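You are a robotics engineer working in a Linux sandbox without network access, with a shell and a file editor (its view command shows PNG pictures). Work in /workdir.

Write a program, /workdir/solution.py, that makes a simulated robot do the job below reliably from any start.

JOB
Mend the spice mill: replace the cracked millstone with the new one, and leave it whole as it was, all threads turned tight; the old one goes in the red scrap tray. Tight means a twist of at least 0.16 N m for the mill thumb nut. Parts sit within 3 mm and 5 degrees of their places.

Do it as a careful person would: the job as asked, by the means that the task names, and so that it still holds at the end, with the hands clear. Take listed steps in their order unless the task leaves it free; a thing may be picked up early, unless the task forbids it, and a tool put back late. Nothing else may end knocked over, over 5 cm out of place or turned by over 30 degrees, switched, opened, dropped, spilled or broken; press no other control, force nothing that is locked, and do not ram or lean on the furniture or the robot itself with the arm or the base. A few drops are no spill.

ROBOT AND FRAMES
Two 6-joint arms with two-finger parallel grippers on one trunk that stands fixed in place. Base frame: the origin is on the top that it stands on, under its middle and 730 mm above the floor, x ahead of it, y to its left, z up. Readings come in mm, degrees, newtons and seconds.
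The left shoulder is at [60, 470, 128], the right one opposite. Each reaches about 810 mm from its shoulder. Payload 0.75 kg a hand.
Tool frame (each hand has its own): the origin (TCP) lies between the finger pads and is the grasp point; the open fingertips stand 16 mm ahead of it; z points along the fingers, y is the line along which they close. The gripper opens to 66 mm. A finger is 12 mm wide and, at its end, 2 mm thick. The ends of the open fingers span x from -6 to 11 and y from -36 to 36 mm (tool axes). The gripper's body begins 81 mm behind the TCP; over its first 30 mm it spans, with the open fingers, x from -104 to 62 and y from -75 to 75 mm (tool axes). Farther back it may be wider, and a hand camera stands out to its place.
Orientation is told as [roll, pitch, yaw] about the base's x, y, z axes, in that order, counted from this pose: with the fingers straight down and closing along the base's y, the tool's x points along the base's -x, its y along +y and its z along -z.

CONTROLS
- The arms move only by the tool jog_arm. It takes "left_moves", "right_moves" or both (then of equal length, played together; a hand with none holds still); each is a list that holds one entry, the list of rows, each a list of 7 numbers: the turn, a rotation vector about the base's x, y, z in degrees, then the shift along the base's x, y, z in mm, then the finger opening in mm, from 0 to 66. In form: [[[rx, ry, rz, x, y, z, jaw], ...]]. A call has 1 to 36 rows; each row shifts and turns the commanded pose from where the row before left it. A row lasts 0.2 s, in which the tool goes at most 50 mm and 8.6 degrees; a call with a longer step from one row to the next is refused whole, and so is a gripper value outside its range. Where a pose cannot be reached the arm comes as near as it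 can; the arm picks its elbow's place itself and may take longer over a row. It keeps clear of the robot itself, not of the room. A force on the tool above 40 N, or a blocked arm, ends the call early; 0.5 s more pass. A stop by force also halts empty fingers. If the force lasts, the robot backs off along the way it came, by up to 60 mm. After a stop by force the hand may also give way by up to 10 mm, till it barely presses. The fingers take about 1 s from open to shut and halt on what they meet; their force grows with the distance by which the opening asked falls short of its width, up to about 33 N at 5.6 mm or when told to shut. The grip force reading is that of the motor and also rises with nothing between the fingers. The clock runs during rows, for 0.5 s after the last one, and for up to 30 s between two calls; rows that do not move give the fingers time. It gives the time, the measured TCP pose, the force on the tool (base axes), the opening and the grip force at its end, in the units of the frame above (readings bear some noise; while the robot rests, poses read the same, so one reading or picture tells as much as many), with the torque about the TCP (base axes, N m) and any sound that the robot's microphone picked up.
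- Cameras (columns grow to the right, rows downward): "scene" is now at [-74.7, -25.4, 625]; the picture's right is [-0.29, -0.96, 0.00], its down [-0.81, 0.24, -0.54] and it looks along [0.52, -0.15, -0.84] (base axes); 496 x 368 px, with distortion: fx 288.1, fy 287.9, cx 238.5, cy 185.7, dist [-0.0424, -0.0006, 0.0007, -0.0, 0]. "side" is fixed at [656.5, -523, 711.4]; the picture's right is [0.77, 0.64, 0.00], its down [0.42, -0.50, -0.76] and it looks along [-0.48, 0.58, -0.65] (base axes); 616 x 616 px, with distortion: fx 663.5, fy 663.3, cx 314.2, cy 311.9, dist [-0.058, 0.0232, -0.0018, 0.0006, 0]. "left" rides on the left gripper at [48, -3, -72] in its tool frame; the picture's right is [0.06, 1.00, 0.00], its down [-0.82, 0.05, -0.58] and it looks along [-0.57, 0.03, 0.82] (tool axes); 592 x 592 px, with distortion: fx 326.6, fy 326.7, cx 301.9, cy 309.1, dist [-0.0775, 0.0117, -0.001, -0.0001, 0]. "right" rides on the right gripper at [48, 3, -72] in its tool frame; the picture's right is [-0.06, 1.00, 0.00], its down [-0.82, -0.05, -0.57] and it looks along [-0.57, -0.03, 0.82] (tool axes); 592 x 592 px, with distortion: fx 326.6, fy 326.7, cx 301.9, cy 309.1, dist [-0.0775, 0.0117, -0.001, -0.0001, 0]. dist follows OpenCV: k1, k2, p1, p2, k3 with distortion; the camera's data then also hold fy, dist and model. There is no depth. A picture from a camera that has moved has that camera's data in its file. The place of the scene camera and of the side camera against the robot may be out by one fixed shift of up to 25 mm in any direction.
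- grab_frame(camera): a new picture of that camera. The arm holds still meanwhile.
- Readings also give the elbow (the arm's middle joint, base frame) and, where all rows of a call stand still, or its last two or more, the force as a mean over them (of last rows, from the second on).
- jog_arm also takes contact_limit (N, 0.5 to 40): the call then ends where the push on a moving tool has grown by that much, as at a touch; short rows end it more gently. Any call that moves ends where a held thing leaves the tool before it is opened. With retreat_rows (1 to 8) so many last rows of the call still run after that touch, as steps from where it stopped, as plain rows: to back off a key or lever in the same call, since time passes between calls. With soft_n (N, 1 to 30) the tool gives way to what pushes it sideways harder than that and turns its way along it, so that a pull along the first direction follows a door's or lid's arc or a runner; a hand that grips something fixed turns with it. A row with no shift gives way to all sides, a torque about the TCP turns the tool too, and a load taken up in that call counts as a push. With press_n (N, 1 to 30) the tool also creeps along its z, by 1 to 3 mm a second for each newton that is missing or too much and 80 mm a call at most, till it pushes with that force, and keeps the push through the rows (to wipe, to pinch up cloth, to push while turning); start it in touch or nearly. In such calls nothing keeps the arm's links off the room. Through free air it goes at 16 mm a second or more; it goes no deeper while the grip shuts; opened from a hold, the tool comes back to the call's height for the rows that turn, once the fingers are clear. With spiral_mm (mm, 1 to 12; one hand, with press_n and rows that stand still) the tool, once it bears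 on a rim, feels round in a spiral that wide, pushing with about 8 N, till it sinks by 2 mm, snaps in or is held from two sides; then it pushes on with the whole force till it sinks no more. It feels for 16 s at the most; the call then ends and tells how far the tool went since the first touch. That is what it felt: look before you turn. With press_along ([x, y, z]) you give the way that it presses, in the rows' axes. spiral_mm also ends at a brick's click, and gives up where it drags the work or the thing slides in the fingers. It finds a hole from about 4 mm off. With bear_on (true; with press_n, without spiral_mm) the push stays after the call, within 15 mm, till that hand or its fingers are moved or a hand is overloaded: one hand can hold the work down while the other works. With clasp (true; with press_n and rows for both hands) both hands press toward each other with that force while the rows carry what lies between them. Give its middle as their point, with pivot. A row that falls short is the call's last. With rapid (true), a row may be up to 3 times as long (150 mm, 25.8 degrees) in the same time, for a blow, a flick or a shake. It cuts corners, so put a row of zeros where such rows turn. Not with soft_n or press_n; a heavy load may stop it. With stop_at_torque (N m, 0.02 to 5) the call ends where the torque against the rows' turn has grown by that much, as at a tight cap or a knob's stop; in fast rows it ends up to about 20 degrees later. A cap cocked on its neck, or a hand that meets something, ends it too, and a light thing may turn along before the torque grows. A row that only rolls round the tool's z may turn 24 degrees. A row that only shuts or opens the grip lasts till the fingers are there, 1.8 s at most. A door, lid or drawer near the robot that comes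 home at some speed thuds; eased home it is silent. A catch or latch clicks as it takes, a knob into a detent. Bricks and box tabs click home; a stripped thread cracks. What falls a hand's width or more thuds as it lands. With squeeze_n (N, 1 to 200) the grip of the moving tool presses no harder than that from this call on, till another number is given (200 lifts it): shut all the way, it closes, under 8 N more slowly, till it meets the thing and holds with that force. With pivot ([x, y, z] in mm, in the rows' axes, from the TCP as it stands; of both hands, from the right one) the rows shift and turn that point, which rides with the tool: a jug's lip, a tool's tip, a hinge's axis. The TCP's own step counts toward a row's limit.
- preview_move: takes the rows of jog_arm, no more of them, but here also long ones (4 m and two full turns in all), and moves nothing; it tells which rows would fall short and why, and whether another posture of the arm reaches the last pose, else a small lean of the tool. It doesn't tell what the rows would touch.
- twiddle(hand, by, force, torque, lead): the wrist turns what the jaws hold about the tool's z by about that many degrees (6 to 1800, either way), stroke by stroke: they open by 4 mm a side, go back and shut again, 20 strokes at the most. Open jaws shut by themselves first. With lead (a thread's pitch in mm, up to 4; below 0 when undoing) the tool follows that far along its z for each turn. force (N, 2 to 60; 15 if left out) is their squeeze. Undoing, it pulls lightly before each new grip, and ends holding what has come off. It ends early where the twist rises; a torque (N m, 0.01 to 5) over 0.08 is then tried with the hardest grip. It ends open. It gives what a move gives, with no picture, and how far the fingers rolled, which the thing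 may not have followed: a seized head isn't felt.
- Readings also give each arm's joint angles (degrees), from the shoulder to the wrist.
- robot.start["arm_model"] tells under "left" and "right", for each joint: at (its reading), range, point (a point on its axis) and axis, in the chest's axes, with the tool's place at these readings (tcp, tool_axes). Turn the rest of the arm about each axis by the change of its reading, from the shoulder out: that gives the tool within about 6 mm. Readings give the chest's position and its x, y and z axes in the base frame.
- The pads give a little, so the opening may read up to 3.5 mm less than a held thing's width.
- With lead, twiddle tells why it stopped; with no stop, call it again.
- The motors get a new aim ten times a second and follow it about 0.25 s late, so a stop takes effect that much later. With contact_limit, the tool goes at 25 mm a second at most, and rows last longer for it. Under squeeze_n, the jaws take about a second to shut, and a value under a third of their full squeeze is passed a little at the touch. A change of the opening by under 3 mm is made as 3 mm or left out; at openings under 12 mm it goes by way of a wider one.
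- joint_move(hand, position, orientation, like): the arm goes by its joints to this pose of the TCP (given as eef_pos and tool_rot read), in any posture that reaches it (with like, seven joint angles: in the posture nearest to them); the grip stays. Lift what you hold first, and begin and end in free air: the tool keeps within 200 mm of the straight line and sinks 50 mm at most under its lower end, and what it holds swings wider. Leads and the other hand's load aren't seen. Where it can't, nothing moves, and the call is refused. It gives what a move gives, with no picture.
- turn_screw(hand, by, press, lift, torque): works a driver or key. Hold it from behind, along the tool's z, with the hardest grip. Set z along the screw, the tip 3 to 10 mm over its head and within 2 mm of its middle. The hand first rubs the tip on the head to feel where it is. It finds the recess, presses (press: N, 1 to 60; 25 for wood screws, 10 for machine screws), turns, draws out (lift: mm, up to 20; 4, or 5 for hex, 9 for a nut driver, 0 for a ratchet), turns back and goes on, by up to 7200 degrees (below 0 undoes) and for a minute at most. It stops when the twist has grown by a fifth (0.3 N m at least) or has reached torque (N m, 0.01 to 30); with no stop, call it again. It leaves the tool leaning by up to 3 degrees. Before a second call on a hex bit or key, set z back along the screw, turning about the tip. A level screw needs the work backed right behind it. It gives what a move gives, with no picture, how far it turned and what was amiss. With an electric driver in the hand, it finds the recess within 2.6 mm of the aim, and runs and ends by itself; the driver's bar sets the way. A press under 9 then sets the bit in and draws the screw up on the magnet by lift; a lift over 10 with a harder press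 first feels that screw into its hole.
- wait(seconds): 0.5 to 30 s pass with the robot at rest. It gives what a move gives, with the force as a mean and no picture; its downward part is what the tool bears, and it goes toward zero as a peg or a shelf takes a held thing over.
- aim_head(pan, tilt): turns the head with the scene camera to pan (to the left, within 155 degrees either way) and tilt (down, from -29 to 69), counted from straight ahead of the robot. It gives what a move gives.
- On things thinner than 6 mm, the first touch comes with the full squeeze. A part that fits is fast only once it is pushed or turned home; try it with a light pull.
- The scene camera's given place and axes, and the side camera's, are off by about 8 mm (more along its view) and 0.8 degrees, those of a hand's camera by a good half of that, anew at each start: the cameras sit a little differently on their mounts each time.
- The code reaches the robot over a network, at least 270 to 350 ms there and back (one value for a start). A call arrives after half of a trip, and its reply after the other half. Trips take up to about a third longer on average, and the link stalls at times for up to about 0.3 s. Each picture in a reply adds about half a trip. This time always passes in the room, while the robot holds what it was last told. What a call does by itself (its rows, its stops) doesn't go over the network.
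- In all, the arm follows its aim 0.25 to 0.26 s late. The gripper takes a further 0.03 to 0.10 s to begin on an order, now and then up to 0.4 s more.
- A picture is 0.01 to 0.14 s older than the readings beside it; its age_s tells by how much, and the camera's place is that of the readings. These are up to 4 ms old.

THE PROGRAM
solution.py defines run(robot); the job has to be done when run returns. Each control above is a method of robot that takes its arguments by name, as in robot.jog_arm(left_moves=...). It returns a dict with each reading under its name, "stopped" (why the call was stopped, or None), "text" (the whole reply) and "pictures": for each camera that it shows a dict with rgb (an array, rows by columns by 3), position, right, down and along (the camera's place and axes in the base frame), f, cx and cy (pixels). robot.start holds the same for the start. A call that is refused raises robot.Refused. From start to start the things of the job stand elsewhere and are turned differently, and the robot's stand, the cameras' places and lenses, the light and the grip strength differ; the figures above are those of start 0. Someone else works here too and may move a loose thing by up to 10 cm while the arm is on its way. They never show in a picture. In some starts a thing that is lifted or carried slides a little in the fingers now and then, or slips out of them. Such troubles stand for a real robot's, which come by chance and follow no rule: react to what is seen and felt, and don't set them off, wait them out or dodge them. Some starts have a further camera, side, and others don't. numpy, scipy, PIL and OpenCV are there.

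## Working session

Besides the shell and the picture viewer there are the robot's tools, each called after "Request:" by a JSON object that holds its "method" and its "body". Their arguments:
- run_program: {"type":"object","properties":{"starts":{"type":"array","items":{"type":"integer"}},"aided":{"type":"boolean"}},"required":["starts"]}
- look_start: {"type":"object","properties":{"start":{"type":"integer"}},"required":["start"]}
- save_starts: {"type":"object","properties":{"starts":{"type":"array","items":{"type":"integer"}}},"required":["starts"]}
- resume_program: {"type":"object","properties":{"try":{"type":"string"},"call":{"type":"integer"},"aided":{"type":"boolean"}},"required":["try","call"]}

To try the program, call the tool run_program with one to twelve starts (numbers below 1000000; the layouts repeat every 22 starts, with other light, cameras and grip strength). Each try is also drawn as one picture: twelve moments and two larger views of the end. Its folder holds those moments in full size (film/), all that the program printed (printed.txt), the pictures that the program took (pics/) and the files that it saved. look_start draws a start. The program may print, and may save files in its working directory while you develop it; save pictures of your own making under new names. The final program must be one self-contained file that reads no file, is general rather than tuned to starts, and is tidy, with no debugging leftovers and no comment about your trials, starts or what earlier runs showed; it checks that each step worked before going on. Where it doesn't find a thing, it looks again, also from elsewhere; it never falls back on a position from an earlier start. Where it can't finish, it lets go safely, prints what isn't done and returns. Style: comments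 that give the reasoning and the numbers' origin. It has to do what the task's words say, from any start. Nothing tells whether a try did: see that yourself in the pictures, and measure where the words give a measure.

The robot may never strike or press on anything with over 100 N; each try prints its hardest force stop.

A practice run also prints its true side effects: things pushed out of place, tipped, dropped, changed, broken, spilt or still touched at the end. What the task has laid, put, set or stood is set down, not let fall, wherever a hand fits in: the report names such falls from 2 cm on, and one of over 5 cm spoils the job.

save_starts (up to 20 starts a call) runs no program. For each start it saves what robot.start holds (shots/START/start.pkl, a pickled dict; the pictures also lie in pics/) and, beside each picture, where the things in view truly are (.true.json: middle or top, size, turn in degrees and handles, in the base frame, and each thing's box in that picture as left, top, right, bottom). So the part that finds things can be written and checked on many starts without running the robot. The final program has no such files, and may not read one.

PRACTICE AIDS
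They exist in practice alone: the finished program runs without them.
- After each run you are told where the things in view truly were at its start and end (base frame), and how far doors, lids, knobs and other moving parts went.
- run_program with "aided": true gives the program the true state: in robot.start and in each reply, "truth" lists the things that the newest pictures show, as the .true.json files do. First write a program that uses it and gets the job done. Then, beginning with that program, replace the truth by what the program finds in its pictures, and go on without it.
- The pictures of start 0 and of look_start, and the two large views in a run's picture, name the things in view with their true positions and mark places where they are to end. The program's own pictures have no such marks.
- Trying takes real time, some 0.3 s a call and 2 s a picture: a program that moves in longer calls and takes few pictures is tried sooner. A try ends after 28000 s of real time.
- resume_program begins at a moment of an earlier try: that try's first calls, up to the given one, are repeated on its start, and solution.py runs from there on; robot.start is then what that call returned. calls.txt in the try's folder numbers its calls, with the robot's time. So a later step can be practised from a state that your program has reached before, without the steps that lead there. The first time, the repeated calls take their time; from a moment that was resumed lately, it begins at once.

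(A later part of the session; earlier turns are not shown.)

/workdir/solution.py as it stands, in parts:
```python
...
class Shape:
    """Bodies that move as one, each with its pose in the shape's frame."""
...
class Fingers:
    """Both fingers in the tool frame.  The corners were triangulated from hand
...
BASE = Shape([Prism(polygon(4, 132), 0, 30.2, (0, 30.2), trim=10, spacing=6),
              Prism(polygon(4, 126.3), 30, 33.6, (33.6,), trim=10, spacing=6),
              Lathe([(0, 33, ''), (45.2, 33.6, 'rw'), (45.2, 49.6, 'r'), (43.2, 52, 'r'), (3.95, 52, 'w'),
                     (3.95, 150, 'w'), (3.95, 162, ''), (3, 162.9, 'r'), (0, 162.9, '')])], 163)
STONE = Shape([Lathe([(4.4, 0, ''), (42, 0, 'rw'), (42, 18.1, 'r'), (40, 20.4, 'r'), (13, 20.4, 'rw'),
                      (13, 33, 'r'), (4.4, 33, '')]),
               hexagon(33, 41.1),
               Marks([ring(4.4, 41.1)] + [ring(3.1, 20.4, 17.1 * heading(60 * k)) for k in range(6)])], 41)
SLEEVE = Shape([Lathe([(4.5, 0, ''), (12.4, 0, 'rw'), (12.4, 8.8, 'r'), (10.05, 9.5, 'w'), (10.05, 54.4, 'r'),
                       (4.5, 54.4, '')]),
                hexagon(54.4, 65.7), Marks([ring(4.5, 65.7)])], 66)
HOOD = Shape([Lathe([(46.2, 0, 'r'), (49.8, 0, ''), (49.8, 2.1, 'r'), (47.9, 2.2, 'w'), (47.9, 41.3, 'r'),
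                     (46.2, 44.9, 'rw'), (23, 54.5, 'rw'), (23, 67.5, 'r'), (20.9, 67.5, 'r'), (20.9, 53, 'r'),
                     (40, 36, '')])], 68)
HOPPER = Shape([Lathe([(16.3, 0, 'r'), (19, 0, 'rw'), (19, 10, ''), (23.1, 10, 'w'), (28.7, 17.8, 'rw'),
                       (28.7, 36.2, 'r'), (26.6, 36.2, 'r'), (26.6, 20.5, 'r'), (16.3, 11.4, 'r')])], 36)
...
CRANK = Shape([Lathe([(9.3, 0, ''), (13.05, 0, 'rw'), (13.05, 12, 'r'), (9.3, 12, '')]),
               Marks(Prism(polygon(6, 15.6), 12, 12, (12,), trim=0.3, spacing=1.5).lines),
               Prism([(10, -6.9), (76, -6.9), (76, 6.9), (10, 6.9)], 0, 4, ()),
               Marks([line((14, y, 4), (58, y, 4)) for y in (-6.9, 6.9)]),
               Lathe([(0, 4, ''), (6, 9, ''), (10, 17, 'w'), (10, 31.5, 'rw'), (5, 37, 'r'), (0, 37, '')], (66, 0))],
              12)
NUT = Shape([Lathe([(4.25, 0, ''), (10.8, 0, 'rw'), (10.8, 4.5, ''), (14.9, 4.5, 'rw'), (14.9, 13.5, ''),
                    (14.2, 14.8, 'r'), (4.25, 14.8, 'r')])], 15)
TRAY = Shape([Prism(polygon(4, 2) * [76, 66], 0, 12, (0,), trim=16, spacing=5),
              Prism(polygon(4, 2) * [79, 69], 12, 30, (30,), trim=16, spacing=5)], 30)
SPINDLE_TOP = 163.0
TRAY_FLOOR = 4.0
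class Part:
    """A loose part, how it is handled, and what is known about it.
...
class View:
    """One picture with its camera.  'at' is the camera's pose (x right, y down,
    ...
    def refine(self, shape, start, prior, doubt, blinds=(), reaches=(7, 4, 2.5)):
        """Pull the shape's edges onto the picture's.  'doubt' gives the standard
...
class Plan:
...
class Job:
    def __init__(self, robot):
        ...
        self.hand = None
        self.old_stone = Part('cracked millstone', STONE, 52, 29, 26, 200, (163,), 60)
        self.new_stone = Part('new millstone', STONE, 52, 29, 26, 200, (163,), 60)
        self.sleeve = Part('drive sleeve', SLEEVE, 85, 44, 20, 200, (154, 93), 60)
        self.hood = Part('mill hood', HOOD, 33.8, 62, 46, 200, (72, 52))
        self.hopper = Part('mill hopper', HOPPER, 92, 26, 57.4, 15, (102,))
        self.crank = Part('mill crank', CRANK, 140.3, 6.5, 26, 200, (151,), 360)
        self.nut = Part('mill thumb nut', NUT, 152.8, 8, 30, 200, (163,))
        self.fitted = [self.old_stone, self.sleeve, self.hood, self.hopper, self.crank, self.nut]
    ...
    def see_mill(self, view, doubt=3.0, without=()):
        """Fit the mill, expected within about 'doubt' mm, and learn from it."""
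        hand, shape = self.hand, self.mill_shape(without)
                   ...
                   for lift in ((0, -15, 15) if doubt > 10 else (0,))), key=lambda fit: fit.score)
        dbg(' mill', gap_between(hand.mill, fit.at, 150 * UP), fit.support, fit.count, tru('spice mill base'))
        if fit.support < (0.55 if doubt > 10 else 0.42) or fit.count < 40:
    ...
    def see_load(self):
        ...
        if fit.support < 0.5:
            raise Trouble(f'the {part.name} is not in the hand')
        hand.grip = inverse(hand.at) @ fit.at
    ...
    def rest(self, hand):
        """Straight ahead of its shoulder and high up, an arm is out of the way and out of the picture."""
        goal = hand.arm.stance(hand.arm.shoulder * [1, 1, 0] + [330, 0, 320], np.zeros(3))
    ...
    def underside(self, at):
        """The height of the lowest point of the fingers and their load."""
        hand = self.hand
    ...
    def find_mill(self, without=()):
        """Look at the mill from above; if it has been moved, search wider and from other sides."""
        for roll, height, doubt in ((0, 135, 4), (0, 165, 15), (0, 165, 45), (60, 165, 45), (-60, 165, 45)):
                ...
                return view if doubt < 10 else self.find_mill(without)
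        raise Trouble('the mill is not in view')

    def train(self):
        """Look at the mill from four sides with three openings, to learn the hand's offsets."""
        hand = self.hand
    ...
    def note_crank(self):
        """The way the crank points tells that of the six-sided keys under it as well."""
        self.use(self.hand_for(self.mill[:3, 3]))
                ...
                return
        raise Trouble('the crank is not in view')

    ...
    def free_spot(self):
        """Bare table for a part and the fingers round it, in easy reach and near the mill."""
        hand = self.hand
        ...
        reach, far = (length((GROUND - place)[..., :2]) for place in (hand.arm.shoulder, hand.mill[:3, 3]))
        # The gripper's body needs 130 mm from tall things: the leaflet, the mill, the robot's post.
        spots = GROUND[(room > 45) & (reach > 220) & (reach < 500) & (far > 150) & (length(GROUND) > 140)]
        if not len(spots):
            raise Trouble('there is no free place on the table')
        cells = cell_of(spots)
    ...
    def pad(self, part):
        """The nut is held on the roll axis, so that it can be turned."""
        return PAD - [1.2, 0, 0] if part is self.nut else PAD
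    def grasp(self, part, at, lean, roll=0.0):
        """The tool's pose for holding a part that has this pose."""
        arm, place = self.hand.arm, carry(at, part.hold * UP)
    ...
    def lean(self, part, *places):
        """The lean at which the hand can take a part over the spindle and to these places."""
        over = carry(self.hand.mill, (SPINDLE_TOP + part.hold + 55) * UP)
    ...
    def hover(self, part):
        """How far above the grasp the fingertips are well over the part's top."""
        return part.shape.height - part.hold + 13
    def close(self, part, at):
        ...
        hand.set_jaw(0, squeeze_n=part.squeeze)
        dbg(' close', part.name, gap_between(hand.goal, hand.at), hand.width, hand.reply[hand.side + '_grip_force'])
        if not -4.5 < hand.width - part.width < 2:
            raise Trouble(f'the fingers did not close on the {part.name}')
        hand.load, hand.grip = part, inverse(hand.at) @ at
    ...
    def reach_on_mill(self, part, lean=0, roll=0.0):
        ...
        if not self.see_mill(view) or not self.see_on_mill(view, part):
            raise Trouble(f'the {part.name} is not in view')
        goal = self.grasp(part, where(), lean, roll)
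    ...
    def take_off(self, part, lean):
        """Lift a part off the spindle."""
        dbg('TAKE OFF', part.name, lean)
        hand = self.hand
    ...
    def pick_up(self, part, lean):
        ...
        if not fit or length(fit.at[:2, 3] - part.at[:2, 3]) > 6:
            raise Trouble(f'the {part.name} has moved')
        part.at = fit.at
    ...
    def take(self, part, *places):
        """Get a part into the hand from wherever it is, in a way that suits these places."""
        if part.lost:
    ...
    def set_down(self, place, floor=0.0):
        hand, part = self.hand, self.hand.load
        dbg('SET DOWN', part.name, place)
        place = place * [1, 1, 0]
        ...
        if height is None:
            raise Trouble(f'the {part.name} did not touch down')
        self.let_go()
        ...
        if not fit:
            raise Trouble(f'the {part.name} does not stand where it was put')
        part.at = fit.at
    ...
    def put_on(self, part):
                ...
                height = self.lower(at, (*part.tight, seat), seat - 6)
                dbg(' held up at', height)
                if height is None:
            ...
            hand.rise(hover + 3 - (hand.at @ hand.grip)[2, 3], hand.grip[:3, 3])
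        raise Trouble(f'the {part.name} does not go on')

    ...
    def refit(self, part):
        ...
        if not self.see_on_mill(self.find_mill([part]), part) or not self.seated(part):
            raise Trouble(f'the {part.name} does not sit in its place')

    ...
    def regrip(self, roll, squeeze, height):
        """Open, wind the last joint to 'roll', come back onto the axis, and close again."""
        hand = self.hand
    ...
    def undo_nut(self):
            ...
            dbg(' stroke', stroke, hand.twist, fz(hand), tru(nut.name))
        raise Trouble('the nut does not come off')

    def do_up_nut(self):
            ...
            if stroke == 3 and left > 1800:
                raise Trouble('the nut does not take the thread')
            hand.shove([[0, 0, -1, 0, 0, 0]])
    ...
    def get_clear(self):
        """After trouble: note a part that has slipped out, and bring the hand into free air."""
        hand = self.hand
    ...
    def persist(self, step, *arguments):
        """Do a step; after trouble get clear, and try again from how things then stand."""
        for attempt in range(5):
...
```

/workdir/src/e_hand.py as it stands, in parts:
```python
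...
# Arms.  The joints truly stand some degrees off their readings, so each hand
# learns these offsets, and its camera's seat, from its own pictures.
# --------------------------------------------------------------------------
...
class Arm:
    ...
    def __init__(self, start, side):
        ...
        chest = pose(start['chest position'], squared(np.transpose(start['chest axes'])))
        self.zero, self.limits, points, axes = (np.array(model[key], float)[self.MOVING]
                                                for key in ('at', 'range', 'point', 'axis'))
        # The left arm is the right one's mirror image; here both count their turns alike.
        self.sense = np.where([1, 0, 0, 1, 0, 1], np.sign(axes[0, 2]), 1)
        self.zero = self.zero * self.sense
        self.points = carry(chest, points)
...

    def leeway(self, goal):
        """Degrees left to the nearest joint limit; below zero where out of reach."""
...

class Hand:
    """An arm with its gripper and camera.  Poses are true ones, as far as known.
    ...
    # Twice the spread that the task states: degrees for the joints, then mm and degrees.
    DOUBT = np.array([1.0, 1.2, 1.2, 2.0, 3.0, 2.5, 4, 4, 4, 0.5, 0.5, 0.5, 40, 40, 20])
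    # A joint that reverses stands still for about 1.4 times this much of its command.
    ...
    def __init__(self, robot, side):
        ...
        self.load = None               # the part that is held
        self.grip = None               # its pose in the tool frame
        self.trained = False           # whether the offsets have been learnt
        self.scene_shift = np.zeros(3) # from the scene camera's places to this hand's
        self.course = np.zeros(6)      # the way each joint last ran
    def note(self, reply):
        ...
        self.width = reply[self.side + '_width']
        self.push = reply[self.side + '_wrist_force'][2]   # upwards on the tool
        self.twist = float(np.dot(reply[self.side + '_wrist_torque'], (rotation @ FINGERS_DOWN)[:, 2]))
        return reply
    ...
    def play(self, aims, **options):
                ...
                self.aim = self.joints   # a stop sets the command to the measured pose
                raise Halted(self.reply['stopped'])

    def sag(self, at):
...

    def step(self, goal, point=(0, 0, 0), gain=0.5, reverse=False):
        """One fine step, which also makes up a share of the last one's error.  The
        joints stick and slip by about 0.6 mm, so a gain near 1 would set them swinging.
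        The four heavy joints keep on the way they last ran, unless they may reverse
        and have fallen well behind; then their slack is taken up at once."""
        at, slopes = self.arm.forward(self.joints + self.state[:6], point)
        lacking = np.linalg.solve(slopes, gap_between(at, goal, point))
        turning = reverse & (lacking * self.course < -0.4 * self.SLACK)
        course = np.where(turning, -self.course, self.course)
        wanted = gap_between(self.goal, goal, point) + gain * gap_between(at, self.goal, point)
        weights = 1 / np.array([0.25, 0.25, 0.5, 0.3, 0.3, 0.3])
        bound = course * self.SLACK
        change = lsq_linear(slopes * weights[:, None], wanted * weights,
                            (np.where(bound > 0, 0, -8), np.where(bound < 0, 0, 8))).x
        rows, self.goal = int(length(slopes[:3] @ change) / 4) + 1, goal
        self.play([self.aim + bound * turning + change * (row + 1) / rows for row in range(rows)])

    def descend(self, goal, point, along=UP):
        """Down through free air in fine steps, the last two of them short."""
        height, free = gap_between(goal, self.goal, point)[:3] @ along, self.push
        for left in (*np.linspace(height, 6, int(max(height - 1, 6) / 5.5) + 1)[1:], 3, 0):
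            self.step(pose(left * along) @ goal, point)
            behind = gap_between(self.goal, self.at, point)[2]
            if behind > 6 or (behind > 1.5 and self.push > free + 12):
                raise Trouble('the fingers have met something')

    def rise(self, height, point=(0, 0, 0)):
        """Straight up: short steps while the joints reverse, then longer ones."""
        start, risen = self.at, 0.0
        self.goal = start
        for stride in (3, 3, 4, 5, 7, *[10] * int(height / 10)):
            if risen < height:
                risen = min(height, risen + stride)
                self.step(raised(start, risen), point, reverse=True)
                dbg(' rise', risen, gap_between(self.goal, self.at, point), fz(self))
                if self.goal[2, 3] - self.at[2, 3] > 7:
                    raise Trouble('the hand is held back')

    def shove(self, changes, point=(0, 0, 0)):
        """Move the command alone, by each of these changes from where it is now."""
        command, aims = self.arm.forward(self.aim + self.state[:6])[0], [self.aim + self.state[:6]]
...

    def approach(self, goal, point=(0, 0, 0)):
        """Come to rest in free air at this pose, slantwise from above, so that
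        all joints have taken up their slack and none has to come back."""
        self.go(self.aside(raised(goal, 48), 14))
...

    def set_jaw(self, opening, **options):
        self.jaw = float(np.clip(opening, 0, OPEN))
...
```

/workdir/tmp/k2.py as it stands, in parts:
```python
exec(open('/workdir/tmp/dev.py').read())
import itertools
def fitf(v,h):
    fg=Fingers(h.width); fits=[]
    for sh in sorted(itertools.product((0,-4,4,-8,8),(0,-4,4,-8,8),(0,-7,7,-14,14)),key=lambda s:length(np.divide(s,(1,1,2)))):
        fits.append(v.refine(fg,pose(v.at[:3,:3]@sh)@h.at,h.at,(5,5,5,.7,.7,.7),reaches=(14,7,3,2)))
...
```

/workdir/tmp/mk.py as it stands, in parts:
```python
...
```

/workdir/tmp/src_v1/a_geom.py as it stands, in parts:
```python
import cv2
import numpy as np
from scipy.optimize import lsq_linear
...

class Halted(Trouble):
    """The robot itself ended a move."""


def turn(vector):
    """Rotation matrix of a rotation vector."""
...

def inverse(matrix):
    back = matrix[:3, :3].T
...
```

```bash
cd /workdir; python3 - <<'E'
def rep(a,b):
    global s
    assert s.count(a)==1,(s.count(a),a)
    s=s.replace(a,b)
s=open('src/e_hand.py').read()
rep("np.array([1.0, 1.2, 1.2, 2.0, 3.0, 2.5, 4, 4, 4, 0.5, 0.5, 0.5, 40, 40, 20])","np.array([1.0, 1.2, 1.2, 2.5, 3.0, 2.5, 6, 6, 6, 0.5, 0.5, 0.5, 40, 40, 20])")
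rep("""        self.push = reply[self.side + '_wrist_force'][2]   # upwards on the tool
""","""        self.force = np.array(reply[self.side + '_wrist_force'])
""")
rep("""        self.grip = None               # its pose in the tool frame
""","""        self.grip = None               # its pose in the tool frame
        self.held_width = None         # the opening with which it is held
""")
rep("""                raise Halted(self.reply['stopped'])
""","""                raise Trouble(self.reply['stopped'])
            if self.load and self.width < self.held_width - 2.5:
                raise Trouble(f'the {self.load.name} has slipped')
""")
a=s.index("    def step(self"); b=s.index("    def shove(self")
s=s[:a]+'''    def step(self, goal, point=(0, 0, 0), gain=0.5, reverse=False):
        """One fine step, which also makes up a share of the last one's error.  The
        joints stick and slip by about 0.6 mm, so a gain near 1 would set them swinging.
        Turning a heavy joint back upsets the hand by a millimetre or two, so it keeps
        on the way it last ran unless the move itself leads back or it is far off."""
        at, slopes = self.arm.forward(self.joints + self.state[:6], point)
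        onward = gap_between(self.goal, goal, point)
        lacking, leading = (np.linalg.solve(slopes, gap) * self.course for gap in (gap_between(at, goal, point), onward))
        turning = lacking < -self.SLACK * np.where(reverse | (leading < -0.02), 0.4, 1.2)
        bound = np.where(turning, -self.course, self.course) * self.SLACK
        wanted = onward + gain * gap_between(at, self.goal, point)
        weights = 1 / np.array([0.25, 0.25, 0.5, 0.3, 0.3, 0.3])
        change = lsq_linear(slopes * weights[:, None], wanted * weights,
                            (np.where(bound > 0, 0, -8), np.where(bound < 0, 0, 8))).x
        rows, self.goal = int(length(slopes[:3] @ change) / 4) + 1, goal
        self.play([self.aim + bound * turning + change * (row + 1) / rows for row in range(rows)])

    def descend(self, goal, point, along=UP):
        """Bring the open fingers down in fine steps.  They may touch just short of the goal."""
        height, free = gap_between(goal, self.goal, point)[:3] @ along, min(self.force[2], 3)
        for left in (*np.linspace(height, 5, int(max(height - 1, 5) / 5.5) + 1)[1:], 2.5, 0):
            self.step(pose(left * along) @ goal, point)
            behind = gap_between(self.goal, self.at, point)[2]
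            if behind > 7 or (behind > 0.3 and self.force[2] > free + 8):
                self.shove([[0, 0, 1.5 + behind, 0, 0, 0]])
                if left + behind > 5:
                    raise Trouble('the fingers have met something')
                return

    def rise(self, height, point=(0, 0, 0)):
        """Straight up: short steps while the joints reverse, then longer ones.  Their
        slack lets the hand lag by 8 mm; the heaviest part pulls with 8 N, the mill with 15."""
        start, risen = self.at, 0.0
        self.goal = start
        for stride in (3, 3, 4, 5, 7, *[11] * int(height / 10)):
            if risen < height:
                risen = min(height, risen + stride)
                self.step(raised(start, risen), point, reverse=True)
                dbg(' rise', risen, gap_between(self.goal, self.at, point), fz(self))
                if self.goal[2, 3] - self.at[2, 3] > (5 if self.force[2] < -13 else 18):
                    raise Trouble('the hand is held back')

'''+s[b:]
a=s.index("    def leeway("); b=s.index("class Hand:")
s=s[:a].rstrip()+"\n\n\n"+s[b:]
rep("""        self.zero, self.limits, points, axes = (np.array(model[key], float)[self.MOVING]
                                                for key in ('at', 'range', 'point', 'axis'))
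""","""        zero, points, axes = (np.array(model[key], float)[self.MOVING] for key in ('at', 'point', 'axis'))
""")
rep("self.zero = self.zero * self.sense","self.zero = zero * self.sense")
open('src/e_hand.py','w').write(s)

s=open('src/a_geom.py').read()
rep('''class Halted(Trouble):
    """The robot itself ended a move."""


''','')
rep("import cv2\n","import itertools\n\nimport cv2\n")
open('src/a_geom.py','w').write(s)
E
cat > src/g_job.py <<'E'


# --------------------------------------------------------------------------
# The bench: what is where, and how a hand sees, takes and puts a part.
# --------------------------------------------------------------------------

PAD = np.array([2.0, 0.0, 11.0])   # where the pads bear, in the tool frame: they toe in at their tips
CLEAR = SPINDLE_TOP + 16           # a height that passes over the spindle and the crank's knob
LOW = 90.0                         # a height that passes over the parts on the table
ROLL = 162.0                       # the last joint stops at 170 degrees either way
HEAD = (0, 68)                     # pan and tilt at which the scene camera takes in most of the table


class Bench:

    def __init__(self, robot):
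        self.robot = robot
        self.hands = [Hand(robot, side) for side in ('left', 'right')]
        self.hand = None          # the hand that is at work
        self.old_stone = Part('cracked millstone', STONE, 52, 29, 26, 200, (163,), 60)
        self.new_stone = Part('new millstone', STONE, 52, 29, 26, 200, (163,), 60)
        self.sleeve = Part('drive sleeve', SLEEVE, 85, 44, 20, 200, (154, 93), 60)
        self.hood = Part('mill hood', HOOD, 33.8, 62, 46, 200, (52,))
        self.hopper = Part('mill hopper', HOPPER, 92, 26, 57.4, 15, (102,))
        self.crank = Part('mill crank', CRANK, 140.3, 8.5, 26, 200, (151,), 360)
        self.nut = Part('mill thumb nut', NUT, 152.8, 9.5, 30, 200, (163,))
        self.fitted = [self.old_stone, self.sleeve, self.hood, self.hopper, self.crank, self.nut]
        self.parts = self.fitted + [self.new_stone]
        self.mill = None          # the mill as the scene camera first saw it
        self.tray = None
        self.shift = np.zeros(3)  # from the scene camera's places to those noted for the tray and the parts
        self.crank_yaw = None     # the way the crank pointed at first, in the mill's frame
        self.leaflet = None       # for each cell of a ground plan, the distance to the leaflet
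        self.bare = None          # the cells that were bare table at first

    # ---- Seeing from the head ----

    def survey(self, shift=(0, 0, 0)):
        view = View(self.robot.grab_frame(camera='scene')['pictures']['scene'])
        view.at = pose(shift) @ view.at
        return Plan(view)

    def find_things(self):
        """Find the mill, the tray and the new stone, turning the head if need be."""
        for hand in self.hands:
            self.rest(hand)
        mill = tray = stone = None
        for pan, tilt in (HEAD, (0, 55), (30, 62), (-30, 62), (60, 68), (-60, 68)):
            self.robot.aim_head(pan=pan, tilt=tilt)
            plan = self.survey()
            if (pan, tilt) == HEAD:
                self.leaflet, self.bare = room_round(plan.leaflet()), plan.bare
            mill = mill or plan.find(self.mill_shape([self.crank]), 'brass', 70, 52, range(0, 90, 15))
            tray = tray or plan.find(TRAY, 'red', 15, 78, range(0, 180, 15))
            stone = stone or plan.find(STONE, 'white', 25, 42, (0, 20, 40))
            if mill and tray and stone:
                break
        else:
            raise Trouble('the mill, the tray or the new stone is not in view')
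        if (pan, tilt) != HEAD:
            self.robot.aim_head(pan=HEAD[0], tilt=HEAD[1])
        dbg('scene', mill.at[:3, 3], mill.support, tray.at[:3, 3], tray.support, stone.at[:3, 3], stone.support)
        self.mill, self.tray, self.new_stone.at = mill.at, flat(tray.at), flat(stone.at)

    def strays(self, part):
        """Places of things on what was bare table, other than the known parts; the nearest first."""
        self.rest(self.hand)
        new = cv2.erode(self.bare.astype(np.uint8), disc(5)) & ~self.survey().bare
        _, _, sizes, middles = cv2.connectedComponentsWithStats(new.astype(np.uint8))
        places = [(GROUND[int(row), int(column)] + self.shift) * [1, 1, 0]
                  for (column, row), size in zip(middles[1:], sizes[1:, 4]) if size > 8]
        known = [other.at[:3, 3] for other in self.parts if other is not part and other not in self.fitted]
        places = [place for place in places if all(length((place - other)[:2]) > 45 for other in known)]
        dbg(' strays', places)
        return sorted(places, key=lambda place: length(place - part.at[:3, 3]))

    def free_spot(self):
        """Bare table for a part and the fingers round it, in easy reach and near the mill."""
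        hand = self.hand
        room = room_round(~self.survey(self.shift).bare)
        reach, far = (length((GROUND - place)[..., :2]) for place in (hand.arm.shoulder, hand.mill[:3, 3]))
        # The gripper's body needs 130 mm from tall things: the leaflet, the mill, the robot's post.
        spots = GROUND[(room > 45) & (reach > 220) & (reach < 500) & (far > 150) & (length(GROUND) > 140)]
        if not len(spots):
            raise Trouble('there is no free place on the table')
        cells = cell_of(spots)
        ways = [np.linspace(start, spots, 12) for start in (hand.arm.shoulder, hand.mill[:3, 3])]
        tall = np.minimum(self.leaflet[cell_of(ways[0])].min(0), self.leaflet[cell_of(ways[1][4:])].min(0))
        inner = length((ways[1] - hand.arm.shoulder)[..., :2]).min(0)
        cost = (far[cells] + abs(reach[cells] - 350) + 30 * np.maximum(0, 75 - room[cells])
                + 10 * np.maximum(0, 130 - tall) + 10 * np.maximum(0, 210 - inner))
        dbg(' spot', spots[cost.argmin()], room[cells][cost.argmin()], tall[cost.argmin()], cost.min())
        return spots[cost.argmin()]

    # ---- Seeing from the hand ----

    def mill_shape(self, without=()):
        return Shape([BASE] + [(part.shape, part.on_mill) for part in self.fitted if part not in without], 163)

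    def see_fingers(self, view):
        """The fingers in the hand's picture tell how its camera sits.  Their cut-outs
        also fit fairly well, so the search goes on until nearly every edge point fits."""
        hand, fingers = self.hand, Fingers(self.hand.width)
        view.blinds = []
        shifts = itertools.product((0, -4, 4, -8, 8), (0, -4, 4, -8, 8), (0, -7, 7, -14, 14))
        for shift in sorted(shifts, key=lambda shift: length(np.divide(shift, (1, 1, 2)))):
            fit = view.refine(fingers, pose(view.at[:3, :3] @ shift) @ hand.at, hand.at,
                              (6, 6, 6, 0.7, 0.7, 0.7), reaches=(14, 7, 3, 2))
            if fit.support > 0.92:
                dbg(' fingers', gap_between(hand.at, fit.at), fit.support)
                hand.learn(view, fingers, fit, hand.tool_for, (0.3, 0.3, 0.4, 0.15, 0.15, 0.15))
                break
        view.blinds = [(fingers, hand.at)]
        return fit.support > 0.92

    def see_mill(self, view, doubt=3.0, without=()):
        """Fit the mill, expected within about 'doubt' mm, and learn from it."""
        hand, shape = self.hand, self.mill_shape(without)
        doubts = (doubt,) * 2 + (min(doubt, 15),) + (min(1 + doubt / 5, 4),) * 2 + (1 + doubt / 2,)
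        fit = max((view.find(shape, raised(hand.mill, lift), doubts, 2.5 * doubt, (0, -20, 20) if doubt > 20 else (0,))
                   for lift in ((0, -15, 15) if doubt > 10 else (0,))), key=lambda fit: fit.score)
        dbg(' mill', gap_between(hand.mill, fit.at, 150 * UP), fit.support, fit.count, tru('spice mill base'))
        # A true fit has 0.55 to 0.9 of its points on edges, a chance one under 0.35.
        if fit.support < (0.55 if doubt > 10 else 0.45) or fit.count < 40:
            return False
        moved = length(gap_between(hand.mill, fit.at)[[0, 1, 5]])
        if hand.trained and moved > 3:
            hand.loosen(moved)
        hand.learn(view, shape, fit, hand.mill_for, (0.3, 0.3, 0.5, 0.2, 0.2, 0.3))
        return True

    def see_part(self, view, part, guess, within, yaws=(0,), blinds=(), slant=3):
        doubt = (max(within, 2),) * 2 + (1 + slant, slant, slant, 8 if len(yaws) == 1 else 180)
        fit = view.find(part.shape, guess, doubt, within, yaws, blinds, tries=4)
        fit = view.settle(part.shape, fit, guess, doubt, part.hold * UP, blinds)
        dbg(' part', part.name, fit.at[:3, 3], gap_between(guess, fit.at), fit.support, fit.count, tru(part.name))
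        return fit if fit.support > 0.6 and fit.count > 30 else None

    def see_on_mill(self, view, part, yaws=(0,)):
        """Measure how a part sits on the mill.  One picture gives depth to 1.5 mm only,
        so a part that is about at its seat is fitted again at just that height."""
        mill, blinds = self.hand.mill, [(self.mill_shape([part]), self.hand.mill)]
        fit = self.see_part(view, part, mill @ part.on_mill, 3, yaws, blinds)
        if fit and part is not self.nut and abs(fit.at[2, 3] - part.seat) < 3.5:
            level = raised(flat(fit.at), part.seat)
            droop = 4 if part is self.crank else 0.3
            fit = view.refine(part.shape, fit.at, level, (3, 3, 0.2, droop, droop, 8), blinds)
        if fit:
            part.on_mill = inverse(mill) @ fit.at
        return fit

    def see_load(self):
        """Look, and measure how the held part sits in the fingers; it may have slid in them."""
        hand, part = self.hand, self.hand.load
        view, doubt, fits = hand.look(), (3, 3, 3, 6, 6, 6), []
        # The fingers centre what they hold.
        guess = hand.at @ pose([0, -carry(hand.grip, part.hold * UP)[1], 0]) @ hand.grip
        for slide, (swing, spin) in itertools.product(np.arange(0, part.shape.height - part.hold + 4, 6),
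                                                      ((0, 0), (10, 0), (-10, 0), (0, 12), (0, -12))):
            start = nudged(guess, np.r_[-slide * guess[:3, 2], swing * hand.at[:3, 1] + spin * guess[:3, 2]],
                           carry(hand.at, PAD))
            fit = view.refine(part.shape, start, start, doubt, reaches=(12, 6, 2.5))
            fits.append(view.settle(part.shape, fit, start, doubt, part.hold * UP))
            if fits[-1].support > 0.72:
                break
        fit = max(fits, key=lambda fit: fit.score)
        dbg(' load', part.name, gap_between(guess, fit.at), fit.support, fit.count, (inverse(hand.at) @ fit.at)[:3, 3], np.degrees((inverse(hand.at) @ fit.at)[:2, 2]), tru(part.name), len(fits))
        if fit.support < 0.55:
            raise Trouble(f'the {part.name} is not in the hand')
        hand.grip, hand.held_width = inverse(hand.at) @ fit.at, hand.width
        view.blinds.append((part.shape, fit.at))
        return view

    # ---- Getting about ----

    def rest(self, hand):
        """Straight ahead of its shoulder and high up, an arm is out of the way and out of the picture."""
        goal = hand.arm.stance(hand.arm.shoulder * [1, 1, 0] + [330, 0, 320], np.zeros(3))
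        if length(hand.at[:2, 3] - goal[:2, 3]) > 60:
            up = raised(hand.at, max(0, 320 - hand.at[2, 3]))
            if hand.arm.stretch(up) < 580:
                hand.go(up)
            hand.go(goal)

    def underside(self, at):
        """The height of the lowest point of the fingers and their load."""
        hand = self.hand
        tips = carry(at, [0, 0, 20])[2]
        return min(tips, (at @ hand.grip)[2, 3] - 3) if hand.load else tips

    def travel(self, goal):
        """Up, then across to above the goal, then down to it."""
        hand = self.hand
        start, end = hand.at[:3, 3], goal[:3, 3]
        if length((end - start)[:2]) > 30 or length(gap_between(hand.at, goal)[3:]) > 20:
            way = np.linspace(start, end, 20)
            level = CLEAR if length((way - hand.mill[:3, 3])[:, :2]).min() < 150 else LOW
            if self.underside(hand.at) < level - 8:
                hand.go(raised(hand.at, level - self.underside(hand.at)), pace=20)
            hand.go(raised(goal, max(0, level - self.underside(goal))))
        if abs(gap_between(hand.goal, goal)).max() > 0.1:
            hand.go(goal, pace=25)

    def approach(self, goal, point):
        """Come to rest in free air at this pose, slantwise from above, so that
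        all joints have taken up their slack and none has to come back."""
        hand = self.hand
        self.travel(hand.aside(raised(goal, 48), 14))
        hand.go(hand.aside(raised(goal, 16), 4), pace=12)
        for height, share, gain in ((8, 1.5, 0.9), (3, 0.4, 0.6), (0, 0, 0.5)):
            hand.step(hand.aside(raised(goal, height), share), point, gain)
        dbg(' approach', gap_between(goal, hand.at, point))

    def look_at(self, place, height, roll=0.0):
        """A picture with this place about in the middle of the part below the fingers."""
        arm, point = self.hand.arm, np.array([-15, 0, height])
        self.travel(arm.stance(place, point, arm.lean_for([place + 15 * UP], point + [15, 0, 0]), roll))
        return self.hand.look()

    def overlook(self, roll=0.0, height=135.0):
        return self.look_at(carry(self.hand.mill, 90 * UP), height, roll)

    def find_mill(self):
        """Look at the mill from above; if it has been moved, search wider and from other sides."""
        self.hand.jaw = OPEN
        for roll, height, doubt in ((0, 135, 4), (0, 165, 15), (0, 165, 45), (60, 165, 45), (-60, 165, 45)):
            view = self.overlook(roll, height)
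            if self.see_mill(view, doubt):
                if doubt > 10:
                    view = self.overlook()
                    self.see_mill(view)
                return view
        raise Trouble('the mill is not in view')

    def train(self):
        """Look at the mill from four sides with three openings, to learn the hand's offsets."""
        hand, fingers_seen = self.hand, False
        unknown = [self.crank] if self.crank_yaw is None else []
        hand.expect_mill(self.mill)
        for roll, height, opening, doubt in ((0, 160, 30, 15), (65, 145, 50, 5), (-65, 145, 66, 5), (0, 130, 66, 3)):
            hand.jaw = opening
            view = self.overlook(roll, height)
            fingers_seen |= self.see_fingers(view)
            if not any(self.see_mill(view, wider, unknown) for wider in (doubt, 15, 45)):
                raise Trouble('the mill is not in view')
        if not fingers_seen:
            raise Trouble('the fingers cannot be made out')
        # The same mill from the head tells how the two cameras' places differ.
        self.rest(hand) if length((hand.mill - self.mill)[:2, 3]) > 45 else None
        hand.trained, hand.scene_shift = True, hand.mill[:3, 3] - self.mill[:3, 3]
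        dbg(' state', hand.state)

    def use(self, *places):
        """Work on with the hand that has the shortest way to the farthest of the mill and
        these places, unless the leaflet stands in that way; the other one goes to rest."""
        def cost(hand):
            ways = [np.linspace(hand.arm.shoulder, place, 30) for place in (self.mill[:3, 3], *places)]
            return max(length((way[-1] - way[0])[:2]) + 1000 * (self.leaflet[cell_of(way)].min() < 30) for way in ways)

        if self.hand and self.hand.load:
            return
        hand = min(self.hands, key=cost)
        if hand is not self.hand:
            if self.hand:
                self.rest(self.hand)
            self.hand = hand
            dbg('USE', hand.side)
            if hand.trained:
                hand.loosen(4)
                self.find_mill()
        if not hand.trained:
            self.train()
        # The two hands' ideas of a place differ by some centimetres.
        change, self.shift = pose((hand.scene_shift - self.shift) * [1, 1, 0]), hand.scene_shift
        self.tray = change @ self.tray
        for part in self.parts:
            part.at = change @ part.at

    # ---- Taking ----

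    def pad(self, part):
        """The nut is held on the roll axis, so that it can be turned."""
        return PAD - [1.2, 0, 0] if part is self.nut else PAD

    def grasp(self, part, at, lean, roll=0.0):
        """The tool's pose for holding a part that has this pose."""
        arm, place = self.hand.arm, carry(at, part.hold * UP)
        if part is self.crank:
            # Along the crank, or up to 25 degrees off where the last joint would be at its stop.
            roll = np.clip(wrap(bearing(place - arm.shoulder) - yaw_of(at)), -155, 155)
        slant = np.cross(UP, at[:3, 2])
        return nudged(arm.stance(place, self.pad(part), lean, roll), np.r_[0, 0, 0, np.degrees(slant)], place)

    def lean(self, part, *places):
        """The lean at which the hand can take a part over the spindle and to these places."""
        over = carry(self.hand.mill, (SPINDLE_TOP + part.hold + 55) * UP)
        places = [over] + [place * [1, 1, 0] + (part.hold + 80) * UP for place in places]
        return 0 if part in (self.nut, self.crank) else self.hand.arm.lean_for(places, PAD)

    def hover(self, part):
        """How far above the grasp the fingertips are well over the part's top."""
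        return part.shape.height - part.hold + 13

    def close(self, part, at, squeeze=None):
        hand = self.hand
        hand.set_jaw(0, squeeze_n=squeeze or part.squeeze)
        dbg(' close', part.name, gap_between(hand.goal, hand.at), hand.width, hand.reply[hand.side + '_grip_force'])
        if not -4.5 < hand.width - part.width < 2:
            raise Trouble(f'the fingers did not close on the {part.name}')
        hand.load, hand.grip, hand.held_width = part, inverse(hand.at) @ at, hand.width

    def open(self):
        hand = self.hand
        part, hand.load = hand.load, None
        hand.set_jaw(part.width + 18)

    def lose(self, part, at):
        """Note that a part is no longer where it was thought to be."""
        if part in self.fitted:
            self.fitted.remove(part)
        part.lost, part.at = True, flat(at)

    def check_on_mill(self, part):
        """Look from where the hand is, and measure the mill and this part on it."""
        view = self.hand.look()
        if not self.see_mill(view):
            self.find_mill()
            raise Trouble('the mill has moved')
        if not self.see_on_mill(view, part):
            self.lose(part, self.hand.mill @ part.on_mill)
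            raise Trouble(f'the {part.name} is not in its place')

    def grasp_on_mill(self, part, lean=0, roll=0.0):
        hand = self.hand
        hand.jaw = min(OPEN, part.width + 20)

        def goal():
            return self.grasp(part, hand.mill @ upright(part.on_mill[:3, 3], yaw_of(part.on_mill)), lean, roll)

        self.approach(raised(goal(), self.hover(part)), PAD)
        self.check_on_mill(part)
        if length(gap_between(hand.goal, goal(), PAD)[[0, 1, 5]]) > 7:
            raise Trouble(f'the {part.name} has moved')
        hand.descend(goal(), PAD)
        self.close(part, hand.mill @ part.on_mill)

    def locate(self, part):
        """A part that has gone missing near the mill may be on the spindle."""
        hand = self.hand
        if length((part.at - hand.mill)[:2, 3]) < 60:
            view = self.find_mill()
            fits = [self.see_part(view, part, upright(carry(hand.mill, height * UP), yaw_of(part.at)), 5,
                                  range(0, part.period or 1, 15), [(self.mill_shape(), hand.mill)], 6)
                    for height in (part.seat, *part.tight)]
            fit = max(filter(None, fits), key=lambda fit: fit.score, default=None)
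            if fit:
                part.on_mill = inverse(hand.mill) @ fit.at
                self.fitted.append(part)
        part.lost = False

    def spot(self, part, place, roll):
        """Whether a look at this place shows the part there or round about."""
        hand = self.hand
        view = self.look_at(place * [1, 1, 0] + part.shape.height * UP, 120, roll)
        # The mill's bed and the other stone look much like a stone.
        others = [hand.mill] + [other.at for other in self.parts
                                if other.shape is part.shape and other is not part and other not in self.fitted]
        for within in (25, 120):
            fit = self.see_part(view, part, upright(place * [1, 1, 0] + 3 * UP, yaw_of(part.at)), within,
                                range(0, part.period or 1, 15), [(self.mill_shape(), hand.mill)], 10)
            if fit and all(length((fit.at - other)[:2, 3]) > 40 for other in others):
                part.at = fit.at
                return True
        return False

    def find_on_table(self, part):
        """Look for a part where it was last seen; then at whatever is new on the table."""
        self.hand.jaw = OPEN
        last = part.at[:3, 3]
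        if not (any(self.spot(part, last, roll) for roll in (0, 80, -80))
                or any(self.spot(part, place, 0) for place in self.strays(part)[:4])):
            part.lost = True
            raise Trouble(f'the {part.name} is not in view')

    def pick_up(self, part, lean):
        dbg('PICK UP', part.name, lean)
        hand = self.hand
        hand.jaw = min(OPEN, part.width + 20)
        self.approach(pose(self.hover(part) * part.at[:3, 2]) @ self.grasp(part, part.at, lean), PAD)
        fit = self.see_part(hand.look(), part, part.at, 6)
        if not fit or length(gap_between(part.at, fit.at, part.hold * UP)[:2]) > 6:
            raise Trouble(f'the {part.name} has moved')
        part.at = fit.at
        hand.descend(self.grasp(part, part.at, lean), PAD, part.at[:3, 2])
        self.close(part, part.at)
        hand.rise(15, PAD)
        self.see_load()

    # ---- Putting ----

    def lower(self, at, tight, last, guided=-np.inf):
        """Lower the held part along the z of the pose 'at', slowly near the heights in
        'tight', down to the height 'last'.  Gives whether something held it up.  Below
        the height 'guided' the mill leads the part, and the hand goes along with that."""
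        hand = self.hand
        mouth, line = hand.grip[:3, 3], at @ inverse(hand.grip)
        height, free = hand.goal[2, 3] - line[2, 3], [np.clip(hand.force, -4, 3)]
        while height > last:
            if height < guided:
                drift = gap_between(hand.goal, hand.at, mouth)[:3] * [1, 1, 0]
                sideways = (hand.force - np.median(free[:6], 0)) * [1, 1, 0]
                # The arm gives about a millimetre to the newton; readings stray by 3 N.
                give = 0.4 * sideways * max(0, 1 - 3 / (length(sideways) + 1e-6))
                hand.goal, line = pose(drift) @ hand.goal, pose(drift + give) @ line
            height -= np.clip(min([height - z - 4 for z in tight if height > z - 4.5], default=0), 1.5, 7)
            hand.step(raised(line, height), mouth)
            behind = gap_between(hand.goal, hand.at, mouth)[2]
            dbg(' lower', height, gap_between(hand.goal, hand.at, mouth), fz(hand), hand.hang)
            if behind > 0.3 and hand.force[2] > np.median(free, 0)[2] + 8:
                return True
            free.append(hand.force)
            if behind > 2.5:
                # A joint may just have stuck; then a little more push sets it going.
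                hand.step(hand.goal, mouth)
                dbg(' again', height, gap_between(hand.goal, hand.at, mouth), fz(hand), hand.hang)
                if gap_between(hand.goal, hand.at, mouth)[2] > behind - 0.4:
                    return True
        return False

    def held_as(self, place, yaw=None, period=None, roll=0.0):
        """The held part's pose upright at a place, with the last joint at 'roll', or as
        nearly so as the wanted yaw, give or take whole periods, allows."""
        hand = self.hand
        natural = (yaw_of(hand.at @ hand.grip) + bearing(place - hand.arm.shoulder)
                   - bearing(hand.at[:3, 1]) + 90 - roll)
        return upright(place, natural + (wrap(yaw - natural, period) if period else 0))

    def bring(self, at):
        """Bring the held part to this pose, in free air."""
        self.approach(at @ inverse(self.hand.grip), self.hand.grip[:3, 3])

    def ease_off(self, share=1.5):
        """Take back the push with which the held part was set down."""
        hand = self.hand
        hand.shove([[0, 0, share * max(0, hand.at[2, 3] - hand.goal[2, 3]), 0, 0, 0]])

    def let_go(self):
        hand, part = self.hand, self.hand.load
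        part.at = hand.at @ hand.grip
        self.open()
        dbg(' opened', gap_between(part.at, hand.at @ hand.grip), tru(part.name))
        hand.rise(10, PAD)
        hand.go(raised(hand.at, self.hover(part) + 5), pace=10)

    def set_down(self, place, floor=0.0):
        """Stand the held part at a place, and see that it stands there."""
        hand, part = self.hand, self.hand.load
        dbg('SET DOWN', part.name, place)
        self.see_load()
        if not self.lower(self.held_as(place * [1, 1, 0]), (floor + 3, floor - 3), floor - 12):
            raise Trouble(f'the {part.name} did not touch down')
        dbg(' touched', (hand.at @ hand.grip)[2, 3], tru(part.name))
        if (hand.at @ hand.grip)[2, 3] > floor + 9:
            raise Trouble(f'something is in the way of the {part.name}')
        self.ease_off()
        self.let_go()
        view = hand.look()
        fit = self.see_part(view, part, part.at, 6)
        if not fit:
            self.lose(part, part.at)
            raise Trouble(f'the {part.name} does not stand where it was put')
        part.at = fit.at
        return view
E
cat > src/h_job.py <<'E'


# --------------------------------------------------------------------------
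# The job.
# --------------------------------------------------------------------------

PITCH = 1.25           # of the spindle's thread
THREAD_START = 160.6   # the height of the nut's underside at which it comes free: six turns up
TIGHT = 0.25           # N m above the free twist: half as much again as asked, a little less than as found


class Job(Bench):

    # ---- Taking the mill apart ----

    def note_crank(self):
        """The way the crank points tells that of the six-sided keys under it as well."""
        self.use()
        for roll in (0, 65, -65):
            view = self.overlook(roll, 160)
            if self.see_mill(view, 3, [self.crank]) and self.see_on_mill(view, self.crank, range(0, 360, 10)):
                self.crank_yaw = yaw_of(self.crank.on_mill)
                for part in (self.old_stone, self.sleeve):
                    part.on_mill = upright(part.seat * UP, self.crank_yaw)
                return
        raise Trouble('the crank is not in view')

    def take(self, part, *places):
        """Get a part into the hand from wherever it is, in a way that suits these places."""
        hand = self.hand
        if part.lost:
            self.locate(part)
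        if hand.load is part:
            return
        if part not in self.fitted:
            self.find_on_table(part)
            self.pick_up(part, self.lean(part, part.at[:3, 3], *places))
            return
        dbg('TAKE OFF', part.name, self.lean(part, *places))
        if part is self.nut:
            self.undo_nut()
        else:
            self.grasp_on_mill(part, self.lean(part, *places))
        self.fitted.remove(part)
        hand.loosen(1.5)
        hand.rise(SPINDLE_TOP + 8 - (hand.at @ hand.grip)[2, 3], hand.grip[:3, 3])
        self.see_load()

    def set_aside(self, part):
        self.use()
        self.take(part)
        place = self.free_spot()
        if part is self.crank:
            place = place - 30 * heading(bearing(place - self.hand.arm.shoulder))   # its hub is at one end
        self.bring(raised(self.held_as(place), 16))
        self.set_down(place)

    def see_tray(self, view, within):
        guess = self.tray
        fit = view.find(TRAY, guess, (within, within, 5, 2, 2, 10), within, (0, -15, 15, -30, 30), tries=5)
        dbg(' tray', fit.at[:3, 3], gap_between(guess, fit.at), fit.support, fit.count, tru('red scrap tray'))
        if fit.support > 0.6 and fit.count > 40:
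            self.tray = flat(fit.at)
        return self.tray is not guess

    def scrap(self, part):
        self.use(self.tray[:3, 3])
        self.take(part, self.tray[:3, 3])
        hand, aim = self.hand, self.tray
        self.bring(raised(self.held_as(aim[:3, 3]), 55))
        if not self.see_tray(self.see_load(), 30):
            self.rest(hand)
            fit = self.survey(self.shift).find(TRAY, 'red', 15, 78, range(0, 180, 15))
            self.tray = flat(fit.at) if fit else self.tray
            raise Trouble('the tray is not under the hand')
        # The stone has 24 mm to spare each side across the tray.
        if length((self.tray - aim)[:2, 3]) > 12:
            aim = self.tray
            self.bring(raised(self.held_as(aim[:3, 3]), 45))
        self.see_tray(self.set_down(aim[:3, 3], TRAY_FLOOR), 20)
        dbg(' IN TRAY', (inverse(self.tray) @ part.at)[:3, 3], tilt_of(part.at))
        if (abs((inverse(self.tray) @ part.at)[:2, 3]) > (38, 28)).any() or tilt_of(part.at) > 8:
            raise Trouble(f'the {part.name} does not lie flat in the tray')

    # ---- Putting it together ----

    def carrier(self, part):
        """The loose part into or onto which this one has to fit."""
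        return {self.sleeve: self.new_stone, self.hopper: self.hood, self.crank: self.sleeve}.get(part)

    def seat_for(self, part):
        """The held part's pose over its seat, at the height zero."""
        mill, yaw, place, carrier = self.hand.mill, self.crank_yaw, np.zeros(3), self.carrier(part)
        if carrier and part.period:
            yaw += wrap(yaw_of(carrier.on_mill) - yaw, 60)
        if part in (self.hopper, self.crank):
            place = carry(carrier.on_mill, carrier.shape.height * UP) * [1, 1, 0]
        return self.held_as(carry(mill, place), yaw + yaw_of(mill), part.period, -ROLL * (part is self.nut))

    def wiggle(self, part, sizes):
        """Pressing lightly, feel about for the way in; True once the part sinks.  The arm
        is so soft that the part starts to slide only once the circle is some mm wide."""
        hand = self.hand
        mouth, start = hand.grip[:3, 3], (hand.at @ hand.grip)[2, 3]
        angles = np.arange(1, 17) * np.pi / 4
        for size in sizes:
            sway = np.sin(angles / 2) * (min(2 * size, 8) if part.period else 0)
            radius = np.r_[0.5, np.ones(13), 0.5, 0] * size
            hand.shove(np.column_stack([radius * np.cos(angles), radius * np.sin(angles), np.zeros((16, 3)), sway]), mouth)
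            dbg(' wiggle', size, gap_between(hand.goal, hand.at, mouth), fz(hand), (hand.at @ hand.grip)[2, 3] - start)
            if (hand.at @ hand.grip)[2, 3] < start - 0.9:
                return True
        return False

    def insert(self, part, at):
        """Lower the held part onto the mill; True if it has reached its seat."""
        hand = self.hand
        seat, guided = THREAD_START if part is self.nut else part.seat, part.tight[0] - 5
        for _ in range(8):
            if not self.lower(at, (*part.tight, seat), seat - 7, guided):
                raise Trouble(f'the {part.name} did not touch down')
            self.see_mill(self.see_load(), 2)
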